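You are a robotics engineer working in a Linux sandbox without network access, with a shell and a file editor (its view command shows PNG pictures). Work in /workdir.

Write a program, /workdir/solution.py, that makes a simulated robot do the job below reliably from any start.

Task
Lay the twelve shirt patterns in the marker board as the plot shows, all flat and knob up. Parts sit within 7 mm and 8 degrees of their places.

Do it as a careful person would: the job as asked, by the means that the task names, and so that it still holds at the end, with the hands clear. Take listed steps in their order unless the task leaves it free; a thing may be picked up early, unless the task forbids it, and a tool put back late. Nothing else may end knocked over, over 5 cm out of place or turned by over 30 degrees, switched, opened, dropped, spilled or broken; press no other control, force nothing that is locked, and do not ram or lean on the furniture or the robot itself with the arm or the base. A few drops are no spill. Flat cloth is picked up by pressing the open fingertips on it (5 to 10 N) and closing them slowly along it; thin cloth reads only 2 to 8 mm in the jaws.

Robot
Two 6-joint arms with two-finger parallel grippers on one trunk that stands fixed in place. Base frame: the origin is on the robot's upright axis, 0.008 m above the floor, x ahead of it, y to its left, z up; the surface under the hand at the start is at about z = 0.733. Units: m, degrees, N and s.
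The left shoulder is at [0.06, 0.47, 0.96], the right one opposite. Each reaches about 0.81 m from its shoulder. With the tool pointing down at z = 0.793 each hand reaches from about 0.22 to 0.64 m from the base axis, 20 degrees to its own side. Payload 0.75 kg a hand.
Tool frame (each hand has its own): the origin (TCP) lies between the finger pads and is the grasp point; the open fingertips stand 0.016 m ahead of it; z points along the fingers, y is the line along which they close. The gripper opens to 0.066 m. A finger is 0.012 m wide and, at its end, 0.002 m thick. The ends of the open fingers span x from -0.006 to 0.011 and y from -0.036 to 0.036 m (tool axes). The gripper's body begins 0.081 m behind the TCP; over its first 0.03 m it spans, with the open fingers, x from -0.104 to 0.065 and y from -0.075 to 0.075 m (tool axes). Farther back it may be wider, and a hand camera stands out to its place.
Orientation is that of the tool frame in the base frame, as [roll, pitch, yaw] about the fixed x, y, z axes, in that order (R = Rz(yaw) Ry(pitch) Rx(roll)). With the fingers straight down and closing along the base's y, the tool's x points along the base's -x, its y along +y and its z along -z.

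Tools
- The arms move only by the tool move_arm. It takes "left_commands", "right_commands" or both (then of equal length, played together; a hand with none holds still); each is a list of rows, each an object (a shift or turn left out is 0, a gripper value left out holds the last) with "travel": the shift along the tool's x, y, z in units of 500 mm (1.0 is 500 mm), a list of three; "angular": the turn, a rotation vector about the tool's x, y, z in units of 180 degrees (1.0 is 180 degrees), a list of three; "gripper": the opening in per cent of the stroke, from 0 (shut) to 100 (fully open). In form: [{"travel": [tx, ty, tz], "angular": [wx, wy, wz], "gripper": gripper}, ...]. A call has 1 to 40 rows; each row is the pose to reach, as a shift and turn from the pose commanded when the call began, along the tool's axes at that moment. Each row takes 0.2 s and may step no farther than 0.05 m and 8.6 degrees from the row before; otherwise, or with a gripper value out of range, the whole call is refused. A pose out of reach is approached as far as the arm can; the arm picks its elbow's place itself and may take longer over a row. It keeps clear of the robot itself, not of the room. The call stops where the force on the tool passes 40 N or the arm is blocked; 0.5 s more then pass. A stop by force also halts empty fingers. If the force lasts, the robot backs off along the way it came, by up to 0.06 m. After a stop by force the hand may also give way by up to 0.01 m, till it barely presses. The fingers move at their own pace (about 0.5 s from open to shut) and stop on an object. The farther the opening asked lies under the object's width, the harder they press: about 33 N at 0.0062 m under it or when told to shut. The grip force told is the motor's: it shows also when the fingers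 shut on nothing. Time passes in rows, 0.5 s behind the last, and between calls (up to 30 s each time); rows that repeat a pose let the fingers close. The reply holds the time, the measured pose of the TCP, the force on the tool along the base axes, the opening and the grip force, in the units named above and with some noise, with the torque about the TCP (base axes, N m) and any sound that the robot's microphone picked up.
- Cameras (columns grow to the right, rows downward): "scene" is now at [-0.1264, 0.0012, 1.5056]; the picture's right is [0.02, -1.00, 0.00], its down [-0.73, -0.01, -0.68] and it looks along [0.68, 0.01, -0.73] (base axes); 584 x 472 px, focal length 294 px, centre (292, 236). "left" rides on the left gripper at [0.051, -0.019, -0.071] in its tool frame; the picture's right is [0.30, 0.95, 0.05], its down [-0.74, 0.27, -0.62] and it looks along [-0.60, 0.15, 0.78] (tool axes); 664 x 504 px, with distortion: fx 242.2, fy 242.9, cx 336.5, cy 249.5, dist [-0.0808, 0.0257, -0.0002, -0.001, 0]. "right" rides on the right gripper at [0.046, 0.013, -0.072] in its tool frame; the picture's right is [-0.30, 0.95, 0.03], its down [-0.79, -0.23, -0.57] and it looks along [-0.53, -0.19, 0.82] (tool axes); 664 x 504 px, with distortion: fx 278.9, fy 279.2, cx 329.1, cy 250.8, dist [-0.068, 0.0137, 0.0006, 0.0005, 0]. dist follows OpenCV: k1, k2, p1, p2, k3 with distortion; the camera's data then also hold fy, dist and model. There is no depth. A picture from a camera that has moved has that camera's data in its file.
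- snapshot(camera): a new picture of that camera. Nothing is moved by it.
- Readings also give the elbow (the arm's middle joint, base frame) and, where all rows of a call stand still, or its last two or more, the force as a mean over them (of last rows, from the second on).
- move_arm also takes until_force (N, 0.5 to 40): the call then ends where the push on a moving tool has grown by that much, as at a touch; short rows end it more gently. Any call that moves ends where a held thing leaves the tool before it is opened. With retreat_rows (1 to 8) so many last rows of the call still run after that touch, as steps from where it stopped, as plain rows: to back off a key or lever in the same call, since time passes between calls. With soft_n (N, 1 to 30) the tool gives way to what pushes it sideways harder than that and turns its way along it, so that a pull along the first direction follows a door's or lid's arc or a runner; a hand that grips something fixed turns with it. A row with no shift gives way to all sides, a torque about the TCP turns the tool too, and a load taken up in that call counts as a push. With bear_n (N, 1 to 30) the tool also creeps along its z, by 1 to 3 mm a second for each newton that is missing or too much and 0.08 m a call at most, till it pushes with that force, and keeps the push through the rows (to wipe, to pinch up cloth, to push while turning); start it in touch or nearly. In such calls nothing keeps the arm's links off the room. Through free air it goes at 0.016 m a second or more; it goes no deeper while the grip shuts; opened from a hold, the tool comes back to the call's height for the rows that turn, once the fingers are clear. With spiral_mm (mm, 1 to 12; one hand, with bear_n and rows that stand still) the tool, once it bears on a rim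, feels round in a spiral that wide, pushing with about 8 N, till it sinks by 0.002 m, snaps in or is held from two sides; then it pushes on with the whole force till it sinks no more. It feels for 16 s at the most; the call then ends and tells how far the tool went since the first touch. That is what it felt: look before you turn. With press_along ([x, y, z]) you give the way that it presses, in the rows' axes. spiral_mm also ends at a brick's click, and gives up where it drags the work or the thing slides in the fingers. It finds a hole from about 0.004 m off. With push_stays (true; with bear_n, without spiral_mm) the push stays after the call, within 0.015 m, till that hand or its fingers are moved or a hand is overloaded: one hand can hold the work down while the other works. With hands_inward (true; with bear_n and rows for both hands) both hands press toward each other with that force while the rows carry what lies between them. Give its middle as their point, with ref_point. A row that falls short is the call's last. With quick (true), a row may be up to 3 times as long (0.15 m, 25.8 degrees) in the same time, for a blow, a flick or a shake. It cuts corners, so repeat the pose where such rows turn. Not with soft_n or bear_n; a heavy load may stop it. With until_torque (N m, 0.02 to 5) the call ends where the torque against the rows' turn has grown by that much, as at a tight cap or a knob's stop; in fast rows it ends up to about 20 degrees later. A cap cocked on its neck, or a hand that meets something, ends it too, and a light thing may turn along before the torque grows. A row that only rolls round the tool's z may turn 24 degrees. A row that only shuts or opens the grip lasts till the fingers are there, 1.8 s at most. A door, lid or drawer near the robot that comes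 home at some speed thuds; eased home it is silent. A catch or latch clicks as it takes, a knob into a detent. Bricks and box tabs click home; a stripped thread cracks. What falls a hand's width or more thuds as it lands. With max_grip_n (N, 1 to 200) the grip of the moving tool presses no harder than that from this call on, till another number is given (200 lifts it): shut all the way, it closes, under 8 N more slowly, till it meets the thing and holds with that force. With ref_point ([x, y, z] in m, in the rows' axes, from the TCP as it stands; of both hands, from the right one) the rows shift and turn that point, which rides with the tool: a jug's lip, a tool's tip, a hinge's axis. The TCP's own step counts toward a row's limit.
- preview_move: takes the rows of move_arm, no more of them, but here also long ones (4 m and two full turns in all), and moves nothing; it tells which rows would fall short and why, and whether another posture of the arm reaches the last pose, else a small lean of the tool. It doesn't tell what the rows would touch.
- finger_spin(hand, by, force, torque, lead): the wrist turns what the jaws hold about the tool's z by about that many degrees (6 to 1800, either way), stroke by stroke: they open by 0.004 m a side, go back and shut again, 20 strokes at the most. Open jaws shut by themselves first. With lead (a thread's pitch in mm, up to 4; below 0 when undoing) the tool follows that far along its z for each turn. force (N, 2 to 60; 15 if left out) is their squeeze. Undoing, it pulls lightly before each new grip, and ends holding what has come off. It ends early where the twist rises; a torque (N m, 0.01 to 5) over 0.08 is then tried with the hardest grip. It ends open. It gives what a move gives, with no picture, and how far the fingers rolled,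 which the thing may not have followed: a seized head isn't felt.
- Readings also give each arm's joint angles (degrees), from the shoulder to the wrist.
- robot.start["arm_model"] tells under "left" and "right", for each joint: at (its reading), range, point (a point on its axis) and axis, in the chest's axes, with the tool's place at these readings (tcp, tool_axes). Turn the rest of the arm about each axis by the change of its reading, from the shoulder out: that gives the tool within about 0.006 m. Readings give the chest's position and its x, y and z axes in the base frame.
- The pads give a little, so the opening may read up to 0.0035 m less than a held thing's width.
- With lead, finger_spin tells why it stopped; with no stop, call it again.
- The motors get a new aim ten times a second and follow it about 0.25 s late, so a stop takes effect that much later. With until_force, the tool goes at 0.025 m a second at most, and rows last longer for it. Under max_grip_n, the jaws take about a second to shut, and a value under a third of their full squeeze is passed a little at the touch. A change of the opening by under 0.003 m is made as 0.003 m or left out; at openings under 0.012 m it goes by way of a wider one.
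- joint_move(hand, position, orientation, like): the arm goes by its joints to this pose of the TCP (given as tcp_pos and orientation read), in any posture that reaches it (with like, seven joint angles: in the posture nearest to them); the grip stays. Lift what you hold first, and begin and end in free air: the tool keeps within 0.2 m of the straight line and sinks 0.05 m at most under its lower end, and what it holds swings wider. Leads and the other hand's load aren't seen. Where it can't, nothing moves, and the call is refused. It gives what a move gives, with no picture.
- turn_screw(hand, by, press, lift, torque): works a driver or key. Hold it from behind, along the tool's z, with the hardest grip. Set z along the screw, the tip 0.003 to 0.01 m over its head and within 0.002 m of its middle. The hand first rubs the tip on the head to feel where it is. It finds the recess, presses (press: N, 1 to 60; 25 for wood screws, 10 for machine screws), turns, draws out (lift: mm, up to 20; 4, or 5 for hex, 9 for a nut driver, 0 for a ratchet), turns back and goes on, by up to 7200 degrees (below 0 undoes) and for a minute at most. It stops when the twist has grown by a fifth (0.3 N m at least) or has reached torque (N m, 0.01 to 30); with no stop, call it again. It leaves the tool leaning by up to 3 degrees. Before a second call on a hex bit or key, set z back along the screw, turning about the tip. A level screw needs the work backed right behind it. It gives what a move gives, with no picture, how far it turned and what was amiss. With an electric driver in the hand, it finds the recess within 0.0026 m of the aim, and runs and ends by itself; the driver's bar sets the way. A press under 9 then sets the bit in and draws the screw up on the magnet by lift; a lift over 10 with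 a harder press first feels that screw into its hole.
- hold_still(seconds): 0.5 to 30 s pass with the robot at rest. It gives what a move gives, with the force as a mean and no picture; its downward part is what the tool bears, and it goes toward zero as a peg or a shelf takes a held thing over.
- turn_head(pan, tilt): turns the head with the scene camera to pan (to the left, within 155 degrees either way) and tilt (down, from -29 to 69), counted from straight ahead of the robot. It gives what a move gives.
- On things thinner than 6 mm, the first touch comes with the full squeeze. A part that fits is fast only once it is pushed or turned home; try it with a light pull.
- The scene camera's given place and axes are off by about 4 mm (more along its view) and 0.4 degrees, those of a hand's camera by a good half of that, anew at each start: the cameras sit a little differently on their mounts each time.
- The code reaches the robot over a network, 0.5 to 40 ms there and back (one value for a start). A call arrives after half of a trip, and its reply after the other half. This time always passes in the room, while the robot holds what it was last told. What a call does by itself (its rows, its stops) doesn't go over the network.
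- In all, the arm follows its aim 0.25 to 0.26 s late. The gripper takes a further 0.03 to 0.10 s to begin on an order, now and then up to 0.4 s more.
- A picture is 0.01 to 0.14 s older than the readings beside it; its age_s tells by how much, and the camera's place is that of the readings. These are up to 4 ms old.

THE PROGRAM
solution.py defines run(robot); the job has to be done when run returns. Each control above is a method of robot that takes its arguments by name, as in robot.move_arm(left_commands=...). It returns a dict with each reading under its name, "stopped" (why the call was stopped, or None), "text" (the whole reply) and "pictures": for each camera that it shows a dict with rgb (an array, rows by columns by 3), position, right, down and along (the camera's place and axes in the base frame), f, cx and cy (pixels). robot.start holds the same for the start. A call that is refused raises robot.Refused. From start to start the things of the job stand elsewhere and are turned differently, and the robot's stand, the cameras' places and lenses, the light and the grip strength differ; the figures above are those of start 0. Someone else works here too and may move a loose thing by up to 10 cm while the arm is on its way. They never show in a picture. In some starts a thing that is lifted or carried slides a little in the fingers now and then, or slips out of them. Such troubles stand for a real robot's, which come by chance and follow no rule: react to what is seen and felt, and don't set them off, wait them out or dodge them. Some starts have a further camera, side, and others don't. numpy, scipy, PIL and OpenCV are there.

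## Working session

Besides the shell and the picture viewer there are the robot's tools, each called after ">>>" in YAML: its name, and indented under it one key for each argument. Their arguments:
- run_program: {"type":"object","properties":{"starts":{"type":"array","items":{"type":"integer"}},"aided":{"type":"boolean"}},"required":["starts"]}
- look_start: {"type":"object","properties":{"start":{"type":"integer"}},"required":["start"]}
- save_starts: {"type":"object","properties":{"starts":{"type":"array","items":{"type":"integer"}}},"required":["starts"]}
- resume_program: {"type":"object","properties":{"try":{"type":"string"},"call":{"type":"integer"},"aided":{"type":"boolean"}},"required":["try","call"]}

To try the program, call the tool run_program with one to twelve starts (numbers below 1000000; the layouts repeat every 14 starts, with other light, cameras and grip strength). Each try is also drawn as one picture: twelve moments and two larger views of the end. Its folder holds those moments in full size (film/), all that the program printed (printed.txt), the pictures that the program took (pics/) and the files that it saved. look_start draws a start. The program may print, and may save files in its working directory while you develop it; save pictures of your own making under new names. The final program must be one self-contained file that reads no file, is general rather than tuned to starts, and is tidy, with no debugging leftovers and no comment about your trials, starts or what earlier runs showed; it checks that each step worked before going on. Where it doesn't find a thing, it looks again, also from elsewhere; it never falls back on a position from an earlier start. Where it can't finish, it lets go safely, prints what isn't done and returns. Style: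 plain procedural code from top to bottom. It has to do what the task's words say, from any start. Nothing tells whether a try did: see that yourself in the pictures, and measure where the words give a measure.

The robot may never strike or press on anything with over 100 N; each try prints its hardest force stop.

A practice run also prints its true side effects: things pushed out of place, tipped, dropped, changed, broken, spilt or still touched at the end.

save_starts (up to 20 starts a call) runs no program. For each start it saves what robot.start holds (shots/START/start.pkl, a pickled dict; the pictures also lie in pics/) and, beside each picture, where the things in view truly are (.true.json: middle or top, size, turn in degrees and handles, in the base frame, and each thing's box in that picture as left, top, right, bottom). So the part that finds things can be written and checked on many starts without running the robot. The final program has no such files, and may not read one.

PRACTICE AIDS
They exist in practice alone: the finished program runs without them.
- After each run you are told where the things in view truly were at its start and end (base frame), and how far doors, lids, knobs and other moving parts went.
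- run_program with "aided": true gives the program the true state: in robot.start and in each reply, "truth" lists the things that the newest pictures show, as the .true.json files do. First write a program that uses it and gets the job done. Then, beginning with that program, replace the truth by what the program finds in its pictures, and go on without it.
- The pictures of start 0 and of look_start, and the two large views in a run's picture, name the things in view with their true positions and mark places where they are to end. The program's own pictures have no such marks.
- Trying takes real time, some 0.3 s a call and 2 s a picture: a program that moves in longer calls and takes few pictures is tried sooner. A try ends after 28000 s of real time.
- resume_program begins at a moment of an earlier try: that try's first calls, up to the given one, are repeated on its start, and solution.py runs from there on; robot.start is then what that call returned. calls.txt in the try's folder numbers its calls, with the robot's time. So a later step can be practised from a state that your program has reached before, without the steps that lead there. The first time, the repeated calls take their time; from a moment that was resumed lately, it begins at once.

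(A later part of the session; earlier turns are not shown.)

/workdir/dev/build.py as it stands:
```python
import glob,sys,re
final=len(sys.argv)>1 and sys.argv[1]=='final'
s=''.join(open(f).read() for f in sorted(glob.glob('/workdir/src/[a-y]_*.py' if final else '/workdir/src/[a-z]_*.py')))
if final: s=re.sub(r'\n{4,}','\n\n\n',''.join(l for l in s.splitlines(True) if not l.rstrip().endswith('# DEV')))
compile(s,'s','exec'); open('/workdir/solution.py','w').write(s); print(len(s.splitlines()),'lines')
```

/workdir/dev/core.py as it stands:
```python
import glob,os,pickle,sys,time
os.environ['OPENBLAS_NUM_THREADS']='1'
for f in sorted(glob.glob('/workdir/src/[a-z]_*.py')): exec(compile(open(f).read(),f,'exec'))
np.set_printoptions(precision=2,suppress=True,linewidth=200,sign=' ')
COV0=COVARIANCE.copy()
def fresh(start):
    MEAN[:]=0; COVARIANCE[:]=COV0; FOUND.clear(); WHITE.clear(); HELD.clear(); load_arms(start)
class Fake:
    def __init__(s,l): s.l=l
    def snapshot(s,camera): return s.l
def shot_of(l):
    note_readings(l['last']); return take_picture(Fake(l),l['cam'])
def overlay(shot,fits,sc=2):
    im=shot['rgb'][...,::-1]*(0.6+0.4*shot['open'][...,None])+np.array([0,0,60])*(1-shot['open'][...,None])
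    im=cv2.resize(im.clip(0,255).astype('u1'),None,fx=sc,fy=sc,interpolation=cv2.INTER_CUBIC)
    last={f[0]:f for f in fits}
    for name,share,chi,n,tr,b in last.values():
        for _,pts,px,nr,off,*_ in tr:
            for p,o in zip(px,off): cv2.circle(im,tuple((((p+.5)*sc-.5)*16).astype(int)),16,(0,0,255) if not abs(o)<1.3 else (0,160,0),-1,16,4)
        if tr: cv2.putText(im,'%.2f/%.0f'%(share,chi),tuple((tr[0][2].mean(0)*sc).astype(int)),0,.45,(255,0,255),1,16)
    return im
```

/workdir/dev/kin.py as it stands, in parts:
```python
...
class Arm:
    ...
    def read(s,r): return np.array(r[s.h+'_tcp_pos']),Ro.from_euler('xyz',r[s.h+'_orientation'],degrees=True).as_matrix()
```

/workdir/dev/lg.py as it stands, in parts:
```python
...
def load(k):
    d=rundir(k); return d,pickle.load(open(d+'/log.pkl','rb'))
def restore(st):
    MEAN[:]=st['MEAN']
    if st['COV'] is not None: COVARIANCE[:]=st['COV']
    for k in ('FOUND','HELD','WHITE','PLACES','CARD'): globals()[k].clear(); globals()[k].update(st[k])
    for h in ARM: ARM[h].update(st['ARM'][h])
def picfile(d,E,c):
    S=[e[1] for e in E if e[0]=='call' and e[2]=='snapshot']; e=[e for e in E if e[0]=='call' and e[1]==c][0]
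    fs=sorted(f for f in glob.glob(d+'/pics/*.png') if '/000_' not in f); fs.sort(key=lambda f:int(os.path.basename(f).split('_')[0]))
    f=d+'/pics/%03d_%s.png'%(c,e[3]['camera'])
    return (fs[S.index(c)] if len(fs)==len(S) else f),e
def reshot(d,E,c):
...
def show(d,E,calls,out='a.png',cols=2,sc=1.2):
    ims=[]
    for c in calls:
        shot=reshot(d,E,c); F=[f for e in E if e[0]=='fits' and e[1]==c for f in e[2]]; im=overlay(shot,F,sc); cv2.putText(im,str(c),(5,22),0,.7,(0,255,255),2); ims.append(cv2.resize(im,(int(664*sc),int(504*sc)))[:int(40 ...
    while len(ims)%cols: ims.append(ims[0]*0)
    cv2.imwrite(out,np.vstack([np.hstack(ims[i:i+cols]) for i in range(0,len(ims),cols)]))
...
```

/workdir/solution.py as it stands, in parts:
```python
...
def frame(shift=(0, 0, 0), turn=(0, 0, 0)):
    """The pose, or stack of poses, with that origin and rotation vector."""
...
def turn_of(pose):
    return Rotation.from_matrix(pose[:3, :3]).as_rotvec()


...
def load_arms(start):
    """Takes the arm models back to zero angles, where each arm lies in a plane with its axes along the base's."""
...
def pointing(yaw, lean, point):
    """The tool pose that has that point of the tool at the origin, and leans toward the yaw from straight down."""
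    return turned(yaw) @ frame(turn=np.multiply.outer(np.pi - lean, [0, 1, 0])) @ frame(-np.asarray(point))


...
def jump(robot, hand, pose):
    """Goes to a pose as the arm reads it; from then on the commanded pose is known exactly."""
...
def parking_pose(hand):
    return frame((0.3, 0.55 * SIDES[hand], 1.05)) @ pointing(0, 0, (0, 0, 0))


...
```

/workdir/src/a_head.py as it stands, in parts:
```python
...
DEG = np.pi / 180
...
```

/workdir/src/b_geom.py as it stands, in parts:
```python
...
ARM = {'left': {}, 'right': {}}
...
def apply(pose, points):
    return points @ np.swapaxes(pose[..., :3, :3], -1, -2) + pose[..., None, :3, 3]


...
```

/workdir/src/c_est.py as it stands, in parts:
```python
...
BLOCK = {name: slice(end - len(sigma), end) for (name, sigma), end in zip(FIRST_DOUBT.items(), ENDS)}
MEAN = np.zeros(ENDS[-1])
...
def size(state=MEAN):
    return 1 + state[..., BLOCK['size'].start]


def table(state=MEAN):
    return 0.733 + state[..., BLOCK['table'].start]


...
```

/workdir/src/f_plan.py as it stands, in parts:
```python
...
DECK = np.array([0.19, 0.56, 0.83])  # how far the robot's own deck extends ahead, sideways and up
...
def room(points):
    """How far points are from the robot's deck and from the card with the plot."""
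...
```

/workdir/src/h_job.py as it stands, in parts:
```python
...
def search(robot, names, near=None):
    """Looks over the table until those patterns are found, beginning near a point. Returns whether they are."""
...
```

View /workdir/runs/009_start0/film.png

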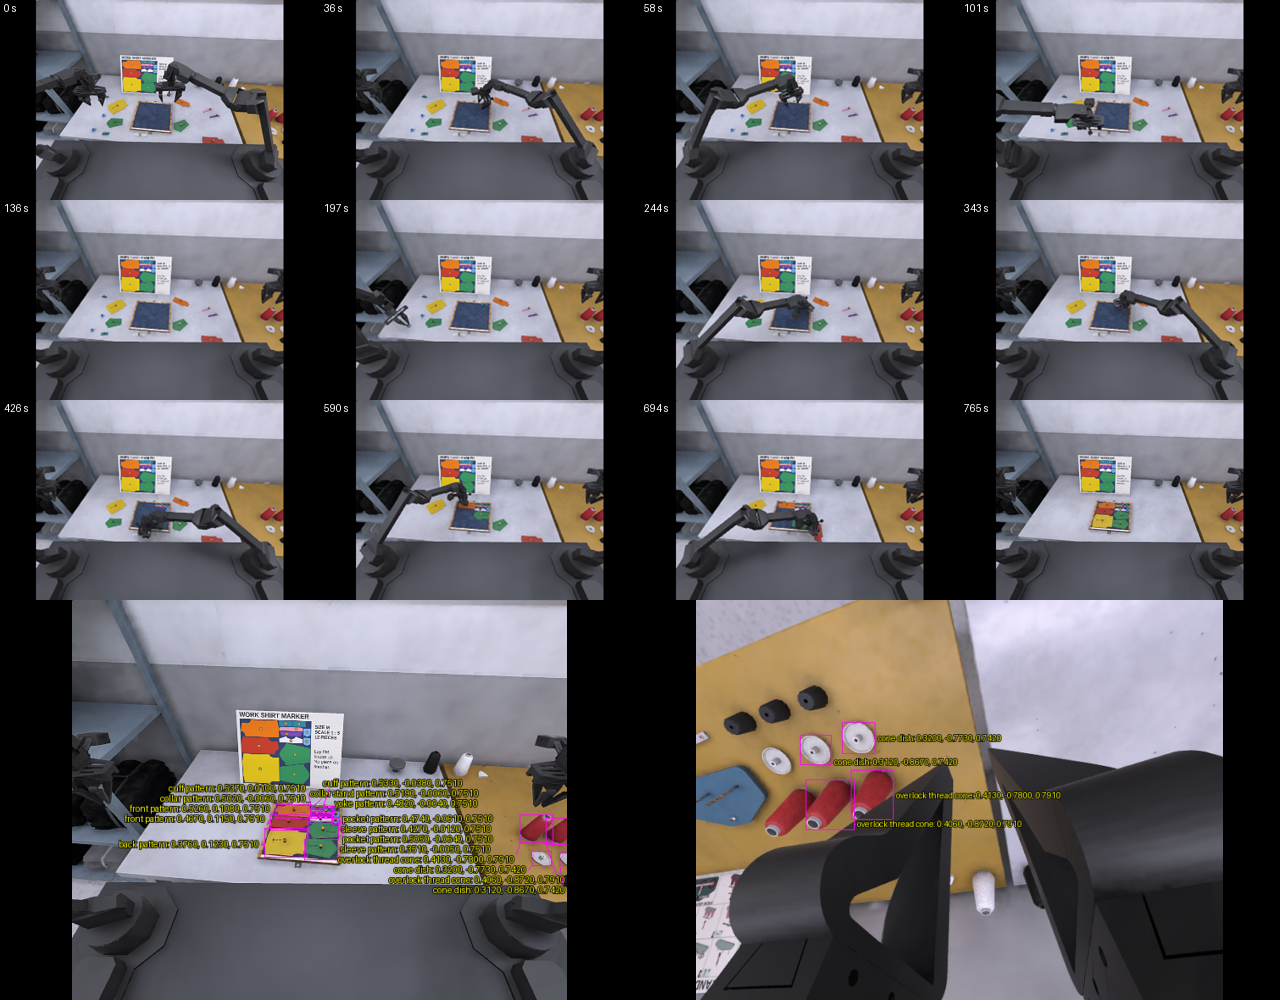

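```bash
cd /workdir/dev && python3 lg.py 009_start0 0 600 0
```

```text
32 missing pocket 2 left front cuff 1 pocket 1 cuff 2
47 plan cuff 1 left -36 210 1.22 1.15 None
55 pregrip cuff 1 err [0.21 1.01 1.83] 0.8 tilt 0/0.0 z [0.732, 0.751]
56 grip 9.90
60 pack 4.00 [0.00 -1.80] [3.90 1.80] [0.00 0.00]
63 pack 4.00 [0.00 -1.80] [3.90 1.80] [0.00 0.00]
67 pack 4.00 [0.00 -1.80] [3.90 1.80] [0.00 0.00]
76 laid cuff 1 err [-0.25 3.68 2.04] 0.1 tilt 0/0.0 z [0.742, 0.761] off [3.75 1.33] -0.2
76 plan pocket 1 left -36 240 0.77 1.15 None
87 pregrip pocket 1 err [-0.64 0.89 1.16] 0.3 tilt 0/0.0 z [0.732, 0.751]
88 grip 9.90
93 pack 4.00 [-2.40 0.00] [1.20 3.90] [0.00 0.00]
96 pack 4.00 [-2.40 0.00] [1.20 3.90] [0.00 0.00]
98 pack 4.00 [-2.40 0.00] [1.20 3.90] [0.00 0.00]
106 laid pocket 1 err [-0.26 4.03 1.11] 0.4 tilt 0/0.0 z [0.742, 0.761] off [1.37 4.73] 0.0
106 plan pocket 2 left -29 240 0.51 0.69 None
117 pregrip pocket 2 err [-1.19 1.12 0.84] 0.3 tilt 0/0.0 z [0.732, 0.751]
118 grip 9.90
122 pack 4.00 [-2.40 0.00] [1.20 3.90] [0.00 0.00]
126 pack 4.00 [-2.40 0.00] [1.20 3.90] [0.00 0.00]
128 pack 4.00 [-2.40 0.00] [1.20 3.90] [0.00 0.00]
136 laid pocket 2 err [-0.36 3.39 1.20] 0.2 tilt 0/0.0 z [0.742, 0.761] off [1.39 5.43] -0.1
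136 plan cuff 2 left -29 30 0.49 0.58 None
144 pregrip cuff 2 err [-2.40 1.56 0.71] -179.9 tilt 0/0.0 z [0.732, 0.751]
145 grip 9.90
149 pack 4.00 [0.00 -1.80] [3.90 1.80] [0.00 0.00]
151 pack 4.00 [0.00 -1.80] [3.90 1.80] [0.00 0.00]
158 pack 4.00 [0.00 -1.80] [3.90 1.80] [0.00 0.00]
166 unsettled 1.55 False
170 laid cuff 2 err [-0.73 3.70 1.03] 179.8 tilt 0/0.0 z [0.742, 0.761] off [4.99 0.87] 0.4
170 plan collar stand right -20 285 0.42 1.47 None
181 pregrip collar stand err [-0.45 5.45 1.11] -0.0 tilt 0/0.0 z [0.732, 0.751]
182 grip 9.70
187 pack 4.20 [0.00 -0.90] [3.30 2.70] [0.00 0.00]
189 pack 4.20 [0.00 -0.90] [3.30 2.70] [0.00 0.00]
192 pack 4.20 [0.00 -0.90] [3.30 2.70] [0.00 0.00]
206 laid collar stand err [-0.74 3.31 1.63] -0.0 tilt 0/0.0 z [0.742, 0.761] off [2.29 2.58] -0.4
206 plan collar right -29 300 0.47 0.61 None
215 pregrip collar err [1.83 5.25 1.32] -0.1 tilt 0/0.0 z [0.732, 0.751]
216 grip 9.90
218 PICK FAILED collar True
218 LOST collar 9.90
224 plan collar right -29 345 0.65 0.75 None
232 pregrip collar err [1.23 4.68 1.08] 0.4 tilt 0/0.0 z [0.732, 0.751]
233 grip 9.70
237 pack 4.00 [0.00 0.00] [2.10 3.60] [0.00 0.00]
239 pack 4.20 [0.00 -0.30] [2.70 3.30] [0.00 0.00]
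241 pack 4.20 [0.00 -0.30] [2.70 3.30] [0.00 0.00]
249 unsettled 1.49 False
253 laid collar err [-0.50 3.81 1.54] -0.2 tilt 0/0.0 z [0.742, 0.761] off [3.17 2.15] -0.5
253 plan yoke right -29 15 0.71 1.27 None
264 pregrip yoke err [0.23 2.66 1.24] -0.2 tilt 0/0.0 z [0.732, 0.751]
265 grip 9.70
269 pack 4.40 [0.00 0.00] [2.70 3.30] [0.00 0.00]
271 pack 4.40 [0.00 0.00] [2.70 3.30] [0.00 0.00]
277 pack 4.20 [0.00 0.00] [2.70 3.30] [0.00 0.00]
287 laid yoke err [-0.38 3.63 1.66] 0.3 tilt 0/0.0 z [0.742, 0.761] off [2.90 3.81] -0.1
287 plan sleeve 2 left -10 0 0.15 0.20 None
300 pregrip sleeve 2 err [-1.33 1.81 1.05] 0.4 tilt 0/0.0 z [0.732, 0.751]
301 grip 9.90
305 pack 4.00 [-2.40 -0.00] [0.30 4.20] [0.00 0.00]
307 pack 4.00 [-2.40 -0.00] [0.30 4.20] [0.00 0.00]
309 pack 4.00 [-2.40 -0.00] [0.30 4.20] [0.00 0.00]
319 unsettled 1.79 False
323 laid sleeve 2 err [0.32 3.75 1.38] 0.3 tilt 0/0.0 z [0.742, 0.761] off [0.51 4.52] 0.0
323 plan right front right -20 15 0.25 4.97 [0.40 0.09]
335 pregrip right front err [-0.20 3.82 0.97] 0.5 tilt 0/0.0 z [0.732, 0.751]
336 grip 9.70
347 plan right front left -10 15 0.06 0.10 None
360 pregrip right front err [-0.02 3.38 1.48] -0.2 tilt 0/0.0 z [0.742, 0.761]
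361 grip 9.70
366 pack 3.20 [0.90 -1.20] [3.90 1.80] [0.00 0.00]
369 pack 3.20 [0.90 -1.20] [3.90 1.80] [0.00 0.00]
372 pack 3.20 [0.90 -1.20] [3.90 1.80] [0.00 0.00]
389 laid right front err [-0.54 3.05 1.54] 0.2 tilt 0/0.0 z [0.742, 0.761] off [3.86 1.43] -0.1
389 plan sleeve 1 right 0 180 0.00 0.03 None
398 pregrip sleeve 1 err [0.85 3.43 1.10] 0.1 tilt 0/0.0 z [0.733, 0.751]
399 grip 9.90
403 pack 4.00 [-1.80 2.40] [1.80 2.40] [0.00 0.00]
405 pack 4.00 [-1.80 2.40] [1.80 2.40] [0.00 0.00]
412 pack 4.00 [-1.80 2.40] [1.80 2.40] [0.00 0.00]
425 laid sleeve 1 err [0.86 2.86 1.41] 0.3 tilt 0/0.0 z [0.742, 0.761] off [1.23 2.89] -0.0
425 plan left front right -10 150 0.42 4.90 [0.30 -0.12]
432 STOP None ['right hand out of reach, approached as far as the arm can']
432 PICK FAILED left front True
432 plan left front right 12 270 0.35 5.05 [0.30 -0.12]
441 pregrip left front err [1.00 4.56 0.49] -0.5 tilt 0/0.0 z [0.732, 0.751]
442 grip 9.90
451 plan left front left -20 270 0.52 0.23 None
459 pregrip left front err [1.25 3.97 0.55] -0.3 tilt 0/0.0 z [0.732, 0.751]
460 grip 9.90
465 pack 4.00 [1.80 -0.60] [2.70 3.00] [0.00 0.00]
467 pack 4.00 [1.80 -0.60] [2.70 3.00] [0.00 0.00]
469 pack 4.00 [1.80 -0.60] [2.10 3.60] [0.00 0.50]
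479 laid left front err [-0.89 2.76 0.95] -0.0 tilt 0/0.0 z [0.742, 0.761] off [1.84 4.16] -0.3
479 plan back left 0 120 0.00 0.00 None
489 pregrip back err [-1.84 2.39 0.57] -0.2 tilt 0/0.0 z [0.733, 0.751]
490 grip 10.30
494 pack 2.60 [0.00 0.30] [0.00 0.30] [0.00 0.00]
496 pack 2.60 [0.00 0.30] [0.00 0.30] [0.00 0.00]
499 pack 2.60 [0.00 0.30] [0.00 0.30] [0.00 0.00]
508 unsettled 1.03 False
512 laid back err [-0.44 2.61 0.98] 0.6 tilt 0/0.0 z [0.742, 0.761] off [0.82 0.16] 0.3
```

```bash
cd /workdir/dev && python3 lg.py 009_start0 28 76 1 | cut -c1-260; python3 lg.py 009_start0 206 224 1| cut -c1-260; python3 lg.py 009_start0 425 433 2| cut -c1-260; python3 lg.py 009_start0 show 55 218 506 512
```

```text
29  fits boad:93/0 left:91/2
30 route 0.03
32 missing pocket 2 left front cuff 1 pocket 1 cuff 2
32 route 0.11
32  fits boad:93/0 back:98/4 left:59/0 rigt:97/1 sle1:100/0 sle2:99/1 yoke:98/0 colr:90/0 cold:100/10 find back:93 find left front:90 find right front:91 find sleeve 1:89 find sleeve 2:90 find yoke:94 find collar:86 find collar stand:91 find cuff 1:85 find cuf
34 route 0.06
34  fits boad:76/2 back:95/1 sle1:99/0 sle2:100/20 yoke:100/2 cuf1:97/23 poc1:71/2 poc2:71/2 find cuff 1:73 find pocket 1:60 find pocket 2:60
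36 route 0.14
36  fits boad:87/3 back:98/2 sle2:100/19 cuf1:100/8 poc1:100/13 poc2:100/3 find cuff 2:34 find pocket 1:81 find pocket 2:71
38 route 0.02
38  fits back:100/1 poc2:81/4 find cuff 2:41
40 route 0.19
40  fits boad:80/0 back:94/3 sle2:100/1 yoke:100/2 cuf2:95/30 find cuff 2:75
42 route 0.03
42  fits back:100/1 cuf2:100/8
44 route 0.05
44  fits boad:89/0 back:100/0
45 route 0.00
47 plan cuff 1 left -36 210 1.22 1.15 None
47 route 0.00
47  fits boad:80/3 rigt:86/3 sle1:100/6 cold:85/2 left:100/2 find left front:95
48 route 0.16
50  fits sle2:100/25 poc1:100/8 poc2:98/4 cuf1:100/10 find cuff 1:87
51 settled 0 1.56
52  fits sle2:100/4 cuf1:100/3 poc1:95/1
54 settled 1 1.05
55 pregrip cuff 1 err [0.21 1.01 1.83] 0.8 tilt 0/0.0 z [0.732, 0.751]
55  fits cuf1:100/1 poc1:97/3 poc2:69/8
56 grip 9.90
58 held cuff 1 err [0.30 0.40 1.55] 0.5 tilt 0/0.2 z [0.788, 0.807] slid [-0.29 0.00 -0.18] [0.06 0.12 -0.19]
58 route 0.10
58  fits cuf1:100/0 poc1:100/2
60 held cuff 1 err [-0.35 3.73 2.43] -0.4 tilt 0/0.2 z [0.788, 0.807] slid [-0.14 -0.02 -0.56] [0.02 0.36 -0.49]
60 pack 4.00 [0.00 -1.80] [3.90 1.80] [0.00 0.00]
60  fits boad:98/0 cuf1:100/1 rigt:98/4 sle1:96/1
62 settled 2 2.07
63 held cuff 1 err [-0.02 3.96 2.27] -0.3 tilt 1/0.1 z [0.768, 0.787] slid [-0.01 -0.07 -0.79] [-0.02 0.52 -0.37]
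63 pack 4.00 [0.00 -1.80] [3.90 1.80] [0.00 0.00]
63  fits boad:98/1 cuf1:100/0 rigt:98/0 sle1:95/0
66 settled 3 0.90
67 held cuff 1 err [-0.24 3.87 1.74] 0.1 tilt 0/0.2 z [0.75, 0.769] slid [0.08 -0.11 -0.98] [-0.27 0.63 -0.42]
67 pack 4.00 [0.00 -1.80] [3.90 1.80] [0.00 0.00]
67  fits boad:98/0 cuf1:100/0 rigt:100/0 sle1:77/0
69 settled 2 0.77
71 held cuff 1 err [-0.60 3.84 1.51] -0.4 tilt 1/0.1 z [0.742, 0.762] slid [0.20 -0.21 -1.21] [-0.17 0.79 -0.27]
71 settled 0 0.94
71  fits boad:97/1 cuf1:100/0 rigt:97/0 sle1:63/0
72 settled 1 0.69
73 held cuff 1 err [-0.92 2.82 0.64] 0.4 tilt 1/0.5 z [0.742, 0.762] slid [0.50 -0.47 -1.74] [0.09 1.12 -0.19]
73  fits boad:95/0 cuf1:100/4 rigt:100/0 sle1:70/0
76 laid cuff 1 err [-0.25 3.68 2.04] 0.1 tilt 0/0.0 z [0.742, 0.761] off [3.75 1.33] -0.2
76 plan pocket 1 left -36 240 0.77 1.15 None
76  fits boad:98/0 rigt:98/0 sle1:96/0 cuf1:98/5
206 laid collar stand err [-0.74 3.31 1.63] -0.0 tilt 0/0.0 z [0.742, 0.761] off [2.29 2.58] -0.4
206 plan collar right -29 300 0.47 0.61 None
206  fits boad:87/0 rigt:100/0 cold:98/0 cuf1:99/0 cuf2:93/2
207 route 0.40
209  fits rigt:100/3 colr:96/29 find collar:80
211 settled 1 0.73
212  fits colr:91/4
214 settled 1 0.43
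215 pregrip collar err [1.83 5.25 1.32] -0.1 tilt 0/0.0 z [0.732, 0.751]
215  fits colr:88/0
216 grip 9.90
218 held collar err [1.84 5.27 1.49] 0.1 tilt 0/0.1 z [0.787, 0.806] slid [0.00 0.00 0.00] [0.00 0.00 0.00]
218 PICK FAILED collar True
218 LOST collar 9.90
220 route 0.02
222 route 0.02
222  fits colr:100/40 find collar:78
224 plan collar right -29 345 0.65 0.75 None
224 route 0.11
224  fits left:98/0 rigt:98/1 colr:99/21 find collar:81
425 laid sleeve 1 err [0.86 2.86 1.41] 0.3 tilt 0/0.0 z [0.742, 0.761] off [1.23 2.89] -0.0
425 plan left front right -10 150 0.42 4.90 [0.30 -0.12]
425  fits boad:91/1 back:95/0 sle1:100/3 sle2:98/0 yoke:100/0 colr:97/0 cold:98/0 cuf1:84/3 cuf2:78/4 poc1:100/0 poc2:99/0
426 miss [-0.01 0.21 -0.04 -0.05 -0.04 0.26] [-0.00 -0.96 -0.43 0.00 1.39 -0.01] 1 True
426 route 0.03
427 miss [-0.05 -0.09 0.38 0.11 0.07 -0.33] [-1.28 -1.63 2.20 -0.40 -0.23 -0.93] 24 True
428  fits boad:84/9 sle1:99/14 sle2:97/0 yoke:100/0 poc1:86/0 poc2:85/1 left:100/5 find left front:87
429 miss [-0.19 0.21 0.14 0.02 -0.09 -0.50] [-0.22 1.34 1.17 -0.32 -2.48 0.16] 6 True
430 miss [-0.07 0.01 -0.01 0.00 0.14 -0.41] [-0.19 0.42 0.15 -0.01 -0.32 -0.46] 1 True
430 settled 1 0.58
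431  fits left:100/3
432 STOP None ['right hand out of reach, approached as far as the arm can']
432 miss [-0.00 1.57 0.06 -0.28 -1.50 0.17] [-0.08 2.34 0.03 -0.30 -2.34 0.14] 2 True
432 PICK FAILED left front True
432 plan left front right 12 270 0.35 5.05 [0.30 -0.12]
433 miss [0.22 -0.67 -0.44 -0.17 0.33 0.29] [0.00 -2.27 -0.34 0.22 2.60 -0.31] 4 TrueTraceback (most recent call last):
  File "/workdir/dev/lg.py", line 44, in <module>
    if a and a[0]=='show': show(d,E,list(map(int,a[1:])))
                           ~~~~^^^^^^^^^^^^^^^^^^^^^^^^^^
  File "/workdir/dev/lg.py", line 28, in show
    shot=reshot(d,E,c); F=[f for e in E if e[0]=='fits' and e[1]==c for f in e[2]]; im=overlay(shot,F,sc); cv2.putText(im,str(c),(5,22),0,.7,(0,255,255),2); ims.append(cv2.resize(im,(int(664*sc),int(504*sc)))[:int(400*sc)])
  File "/workdir/dev/lg.py", line 17, in reshot
    f,e=picfile(d,E,c); cam=e[3]['camera']; restore(e[5])
        ~~~~~~~^^^^^^^
  File "/workdir/dev/lg.py", line 14, in picfile
    f=d+'/pics/%03d_%s.png'%(c,e[3]['camera'])
                               ~~~~^^^^^^^^^^
KeyError: 'camera'
```

```bash
cd /workdir/dev && python3 - <<'E'
s=open('lg.py').read()
s=s.replace("    for c in calls:\n        shot=reshot","    S=[e[1] for e in E if e[0]=='call' and e[2]=='snapshot']\n    for c in calls:\n        c=max(k for k in S if k<=c)\n        shot=reshot")
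open('lg.py','w').write(s)
E
python3 lg.py 009_start0 show 55 218 509 512; du -sh ../runs/009_start0; df -h /workdir | tail -1; ls ../runs/009_start0/pics | wc -l
```

```text
105M	../runs/009_start0
/dev/vda        252G  3.6G   78G   5% /
332
```

View /workdir/dev/a.png

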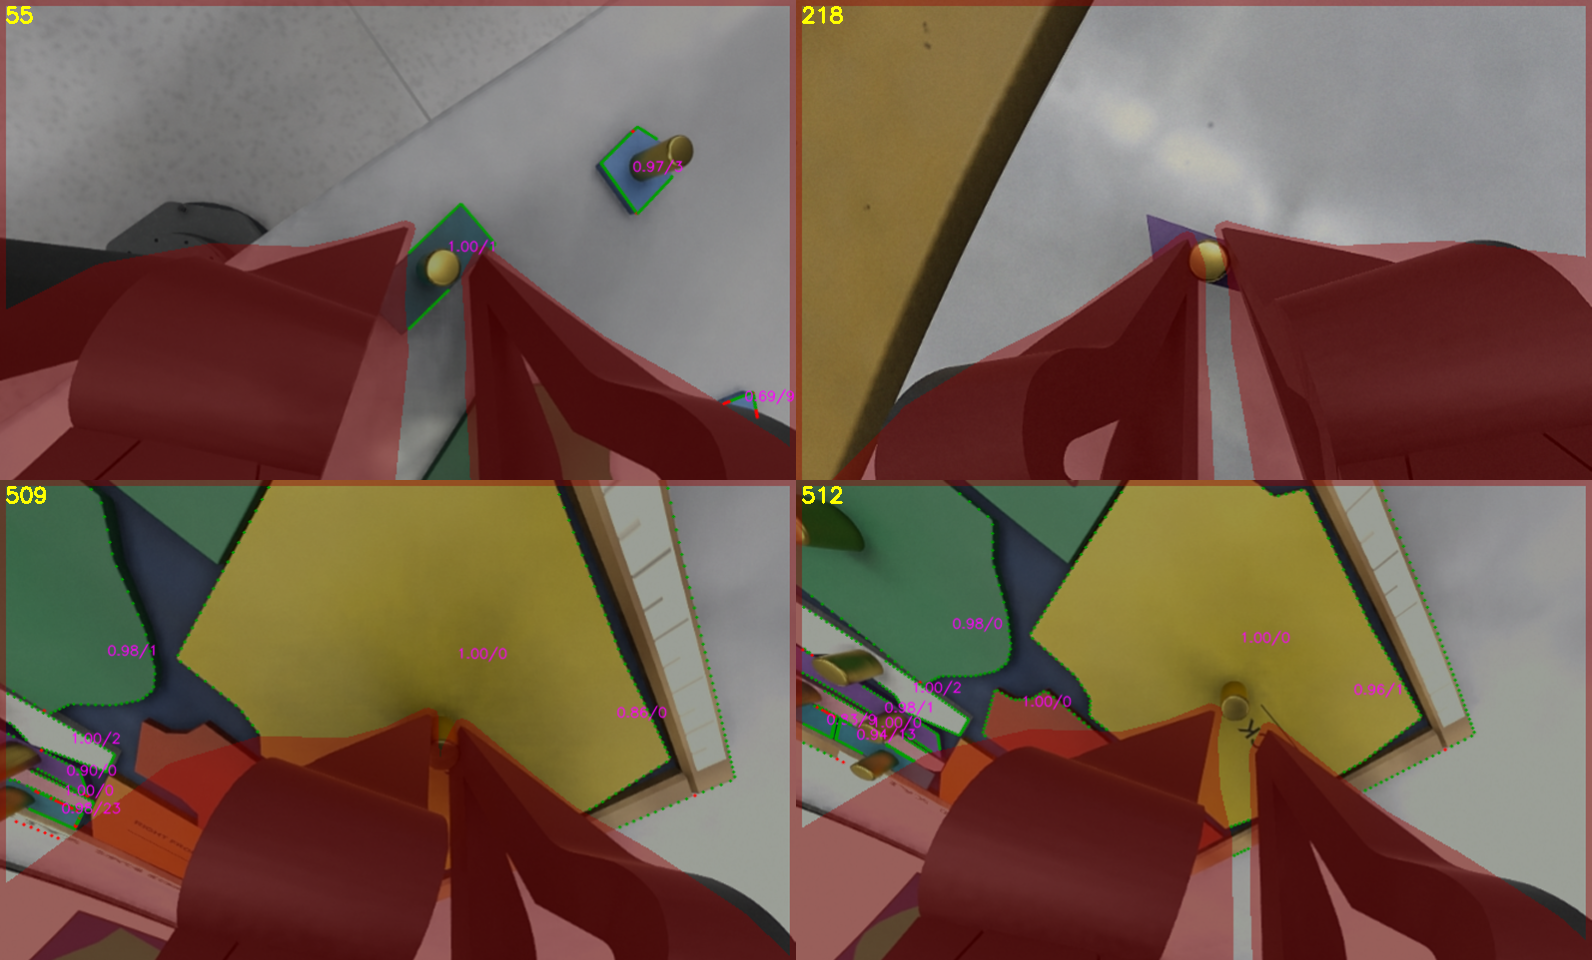

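```bash
cd /workdir/dev && cat > u10.py <<'E'
from lg import *
d,E=load('009_start0')
for e in E:
    if e[0]=='call' and e[1] in (430,432): print(e[4]['text'][:1500]); print()
restore([e for e in E if e[0]=='call' and e[1]==431][0][5]); print(MEAN[BLOCK['right offset']]/DEG, MEAN[BLOCK['left offset']]/DEG, ARM['right']['extra_lag']/DEG, size(), table())
for e in E:
    if e[0]=='fits':
        for f in e[2]:
            if f[2]>15: print(e[1],f[0],'%.2f %.0f n=%d'%f[1:4],f[5])
E
python3 u10.py
```

```text
clock: 647.9
left_tcp_pos: [0.3022, 0.5496, 1.0516]
left_orientation: [179.9, 0.2, -178.9]
left_force: [0.2, -0.5, -2.7]
left_torque: [0.06, -0.16, 0.01]
left_width: 0.0187
left_gripper_force: 0.1
left_joint angles: [-18.1, -19.7, 0.0, 111.9, -0.1, 87.7, -17.1]
left_elbow: [0.017, 0.4561, 1.2619]
right_tcp_pos: [0.2427, -0.3337, 0.7767]
right_orientation: [-176.7, -11.1, -124.0]
right_force: [0.9, 1.7, 2.6]
right_torque: [-0.1, 0.12, -0.1]
right_width: 0.0252
right_gripper_force: 0.1
right_joint angles: [41.9, 12.9, 0.0, 140.0, -9.7, 37.6, -6.2]
right_elbow: [0.1529, -0.3869, 1.239]
right joints allow a turn about the tool's z of: [180.0, -170.0]
chest position: [0.0002, 0.0, 0.9599]
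chest axes: [[1.0, 0.0, 0.0], [0.0, 1.0, 0.0], [0.0, 0.0, 1.0]]
head pan, tilt: [0.1, 47.1]

clock: 648.9
left_tcp_pos: [0.3022, 0.5496, 1.0516]
left_orientation: [179.9, 0.2, -178.9]
left_force: [1.1, 0.8, -3.2]
left_torque: [0.06, -0.16, 0.0]
left_width: 0.0187
left_gripper_force: 0.0
left_joint angles: [-18.1, -19.7, 0.0, 111.9, -0.1, 87.7, -17.1]
left_elbow: [0.017, 0.4561, 1.2619]
right_tcp_pos: [0.243, -0.3338, 0.7623]
right_orientation: [-177.0, -11.1, -123.7]
right_force: [0.2, 1.0, 1.4]
right_torque: [-0.12, 0.09, -0.02]
right_width: 0.0252
right_gripper_force: 0.0
right_joint angles: [41.6, 16.0, 0.0, 140.0, -10.1, 34.4, -6.2]
right_elbow: [0.1641, -0.3772, 1.2318]
right hand out of reach, approached as far as the arm can: row 2 (row 2: the arm would meet the robot's body; short by 0.007 m and 0.0 degrees)
right joints allow a turn about the tool's z of: [140.0, 0.0]
chest position: [0.0002, 0.0, 0.9599]
chest axes: [[1.0, 0.0, 0.0], [0.0, 1.0, 0.0], [0.0, 0.0, 1.0]]
head pan, tilt: [0.1, 47.1]

[-1.04 -0.09  1.53  4.58 -0.64 -5.98] [-0.14  0.2   1.12 -0.07  0.37 -1.44] [[-0.06 -0.11  0.21  0.06 -0.14 -0.21]
 [ 0.09  0.02 -0.15 -0.13 -0.07 -0.15]] 0.9374874929603311 0.7334663306213861
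34 sleeve 2 1.00 21 n=64 [ 0.54  2.67]
34 cuff 1 0.98 24 n=93 [ 0.98  2.51]
36 sleeve 2 1.00 19 n=91 [ 0.37  2.32]
40 cuff 2 0.95 31 n=103 [ 1.09  2.9 ]
50 sleeve 2 1.00 26 n=96 [ 0.4   3.28]
174 collar 0.98 32 n=121 [ 1.23  2.58]
209 collar 0.97 29 n=123 [ 1.    2.91]
222 collar 1.00 41 n=121 [ 1.18  3.49]
224 collar 0.99 21 n=115 [ 0.94  2.34]
403 cuff 1 0.77 15 n=61 [ 0.61  2.14]
403 cuff 2 0.70 18 n=94 [ 0.91  1.91]
405 cuff 2 0.72 18 n=76 [ 0.62  2.31]
509 cuff 2 0.98 23 n=62 [ 1.02  2.18]
```

```bash
cd /workdir && cat src/[a-g]_*.py > solution.py && cat >> solution.py <<'E'
import re,pickle
def note(*a,**k): pass
def run(robot):
    load_arms(robot.start); out=[]
    for hand in ARM: jump(robot, hand, parking_pose(hand))
    hand='right'
    for y,z in ((-.33,.755),(-.1,.755),(-.52,.755),(-.25,.82)):
        home=frame((.35,y,.85))@pointing(0,0,(0,0,0)); jump(robot,hand,home)
        for yaw in range(-180,180,30):
            for lean in (-40,-20,0,20,40):
                R=pointing(yaw*DEG,lean*DEG,(0,0,0)); xs=np.arange(.33,.13,-.007)
                P=[frame((.35,y,.85))@pointing(yaw*DEG*.5,0,(0,0,0)),frame((.35,y,.85))@R]+[frame((x,y,z))@R for x in xs]
                rows = [{'travel': (c[:3, 3] / 0.5).tolist(), 'angular': (turn_of(c) / np.pi).tolist()} for c in np.linalg.inv(home) @ P]
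                try: t=robot.preview_move(right_commands=rows)['text']
                except robot.Refused as e: t=str(e)
                out.append((y,z,yaw,lean,P,t))
    print(out[7][-1][:600]); pickle.dump(out,open('probe.pkl','wb'))
E
```

```text
(no output)
```

>>> run_program:
  starts: [0]
  aided: true

```text
start 0: the program ran to its end; ended at 13 s after 246 calls; force stops 0; side effects: none; picture: runs/010_start0/film.png
truly, at the start (base frame, m): back pattern middle [0.524, 0.354, 0.742], turned -51.0 degrees; front pattern middle [0.236, -0.344, 0.742], turned -92.0 degrees; front pattern middle [0.57, -0.176, 0.742], turned -123.0 degrees; sleeve pattern middle [0.367, 0.337, 0.742], turned 97.0 degrees; sleeve pattern middle [0.35, -0.142, 0.742], turned 122.0 degrees; yoke pattern middle [0.274, 0.138, 0.742], turned -94.0 degrees; collar pattern middle [0.436, -0.407, 0.742], turned 104.0 degrees; collar stand pattern middle [0.494, -0.37, 0.742], turned -68.0 degrees; cuff pattern middle [0.627, 0.483, 0.742], turned -100.0 degrees; cuff pattern middle [0.276, 0.374, 0.742], turned 92.0 degrees; pocket pattern middle [0.425, 0.436, 0.742], turned 65.0 degrees; pocket pattern middle [0.301, 0.467, 0.742], turned -178.0 degrees
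truly, at the end (base frame, m): back pattern middle [0.524, 0.354, 0.742], turned -51.0 degrees; front pattern middle [0.236, -0.344, 0.742], turned -92.0 degrees; front pattern middle [0.57, -0.176, 0.742], turned -123.0 degrees; sleeve pattern middle [0.367, 0.337, 0.742], turned 97.0 degrees; sleeve pattern middle [0.35, -0.142, 0.742], turned 122.0 degrees; yoke pattern middle [0.274, 0.138, 0.742], turned -94.0 degrees; collar pattern middle [0.436, -0.407, 0.742], turned 104.0 degrees; collar stand pattern middle [0.494, -0.37, 0.742], turned -68.0 degrees; cuff pattern middle [0.627, 0.483, 0.742], turned -100.0 degrees; cuff pattern middle [0.276, 0.374, 0.742], turned 92.0 degrees; pocket pattern middle [0.425, 0.436, 0.742], turned 65.0 degrees; pocket pattern middle [0.301, 0.467, 0.742], turned -178.0 degrees
right hand would fall short: row 7, 8, 9, 10, 11, 12, 13, 14, 15, 16, 17, 18, 19, 20, 21, 22, 23, 24, 25, 26, 27, 28, 29, 30, 31 (row 7: joint 6 at its end (1 is at the shoulder); short by 0.008 m and 1.0 degrees; no clear posture reaches the last pose from here)
```

```bash
cd /workdir/dev && python3 build.py && cat > u11.py <<'E'
from lg import *
import re
d,E=load('009_start0'); restore([e for e in E if e[0]=='call' and e[1]==4][0][5])
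out=pickle.load(open('../runs/010_start0/probe.pkl','rb'))
rows={}; D=[]
for y,z,yaw,lean,P,t in out:
    m=re.search(r'\(row (\d+): ([^;]*)',t)
    if not m: s='  --  '
    else:
        k=int(m[1])-1; why=m[2]; c='B' if 'body' in why else 'J'+why[6] if 'joint' in why else '?'
        if c=='?': print(why)
        s='%3d%-3s'%(P[k][0,3]*1e3,c)
        if c=='B' and k>2: D.append((P[k-1],P[k],y,z,yaw,lean))
    rows.setdefault((y,z,lean),[]).append(s)
print(' '*19+''.join('%-6d'%a for a in range(-180,180,30)))
for k,v in rows.items(): print('%5.2f %.3f %4d  '%k,''.join(v))
pickle.dump(D,open('deck.pkl','wb'))
E
python3 u11.py | sort -u -s -k1,3 | head -40
```

```text
1270 lines
                   -180  -150  -120  -90   -60   -30   0     30    60    90    120   150   
-0.10 0.755    0   350J6 350J6 288J6 245B  245B  224B  231B  231B  245B  245B  245B  224B  
-0.10 0.755   20   350J6 350J6 309J6 245B  259B  245B  259B  259B  259B  245B  231B  203B  
-0.10 0.755   40   350J6 350J6 309J2 245B  273B  273B  281B  273B  273B  245B  217B  196B  
-0.10 0.755  -20   350J6 350J6 259B  245B  231B  210B  182B  210B  231B  245B  259B  309B  
-0.10 0.755  -40   350J6 350J6 273B  245B  217B  196B  175B  196B  217B  245B  273B  323B  
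-0.25 0.820    0   350J6 350J6 217B  217B  217B  210B  182B  210B  217B  217B  217B  203B  
-0.25 0.820   20   350J6 350J6 217B  224B  224B  217B  196B  217B  224B  224B  217B  203B  
-0.25 0.820   40   350J6 350J6 224J6 224B  238B  238B  217B  350?  238B  224B  210B  196B  
-0.25 0.820  -20   350J6 350J6 224B  224B  217B  203B  182B  203B  217B  224B  224B  217B  
-0.25 0.820  -40   350J6 350J6 266B  224B  210B  203B  189B  203B  210B  224B  266B  316B  
-0.33 0.755    0   350J6 302J6 245B  245B  245B  224B  231B  231B  245B  245B  245B  224B  
-0.33 0.755   20   350J6 330J6 231B  245B  259B  245B  259B  330?  259B  245B  231B  203B  
-0.33 0.755   40   350J6 330J6 217B  245B  273B  273B  309J6 350?  309J6 245B  217B  196B  
-0.33 0.755  -20   350J6 330?  259B  245B  231B  210B  182B  210B  231B  245B  259B  309B  
-0.33 0.755  -40   350J6 323B  273B  245B  217B  196B  175B  196B  217B  245B  273B  323B  
-0.52 0.755    0   273B  238B  245B  245B  245B  224B  231B  231B  245B  245B  245B  266B  
-0.52 0.755   20   224B  210B  231B  245B  259B  245B  330?  259B  259B  245B  231B  224B  
-0.52 0.755   40   175B  196B  217B  245B  295J6 330J6 350?  316J6 273B  245B  217B  210J6 
-0.52 0.755  -20   330?  309B  259B  245B  231B  210B  196B  210B  231B  245B  259B  309B  
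-0.52 0.755  -40   330B  323B  273B  245B  217B  196B  175B  196B  217B  245B  273B  323B  
the arm can't take that pose from this posture
```

```bash
cd /workdir/dev && cat > u12.py <<'E'
from lg import *
D=pickle.load(open('deck.pkl','rb'))
def ev(G,deck):
    DECK[:]=deck; rows={}
    for a,b,y,z,yaw,lean in D:
        if y in(-.52,-.25,-.1): rows.setdefault((z,lean),{})[yaw]=room(apply((a+b)/2,G)).min()*1e3
    print(' '*11+''.join('%5d'%a for a in range(-180,180,30)))
    for k in sorted(rows): print('%.3f %4d '%k+''.join('%5.0f'%rows[k][a] if a in rows[k] else '    .' for a in range(-180,180,30)))
G=np.array([(x,s*y,z) for s in(1,-1) for x,y,z in((-.104,.03,-.09),(-.115,.03,-.14),(-.03,.075,-.081),(.03,.075,-.081),(.066,.03,-.065),(.08,.03,-.1),(0,.05,-.02),(0,.07,-.035))])
ev(G,(.172,.6,.84))
E
python3 u12.py
```

```text
            -180 -150 -120  -90  -60  -30    0   30   60   90  120  150
0.755  -40     .  -15    3    2   -1    7    7    7   -1    2  -10  -15
0.755  -20     .    7   -1    2    1   -1   -1   -1    1    2   -1    7
0.755    0     5    5   -2    2   -2  -16   -3   -9   -2    2   -2    5
0.755   20    35    5    1    2   -1  -18  -18  -18   -1    2    1   19
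0.755   40    20   13   -1    2    3  -18  -13  -18    3    2   -1   13
0.820  -40     .    .    4    6    6   20   34   20    6    6    4   13
0.820  -20     .    .   10    6   10   13   21   13   10    6   10   13
0.820    0     .    .    6    0    6   15   14   15    6    0    6   10
0.820   20     .    .   10    6   10   13   17   13   10    6   10   13
0.820   40     .    .    .    6   -2  -13  -13    .   -2    6    6   13
```

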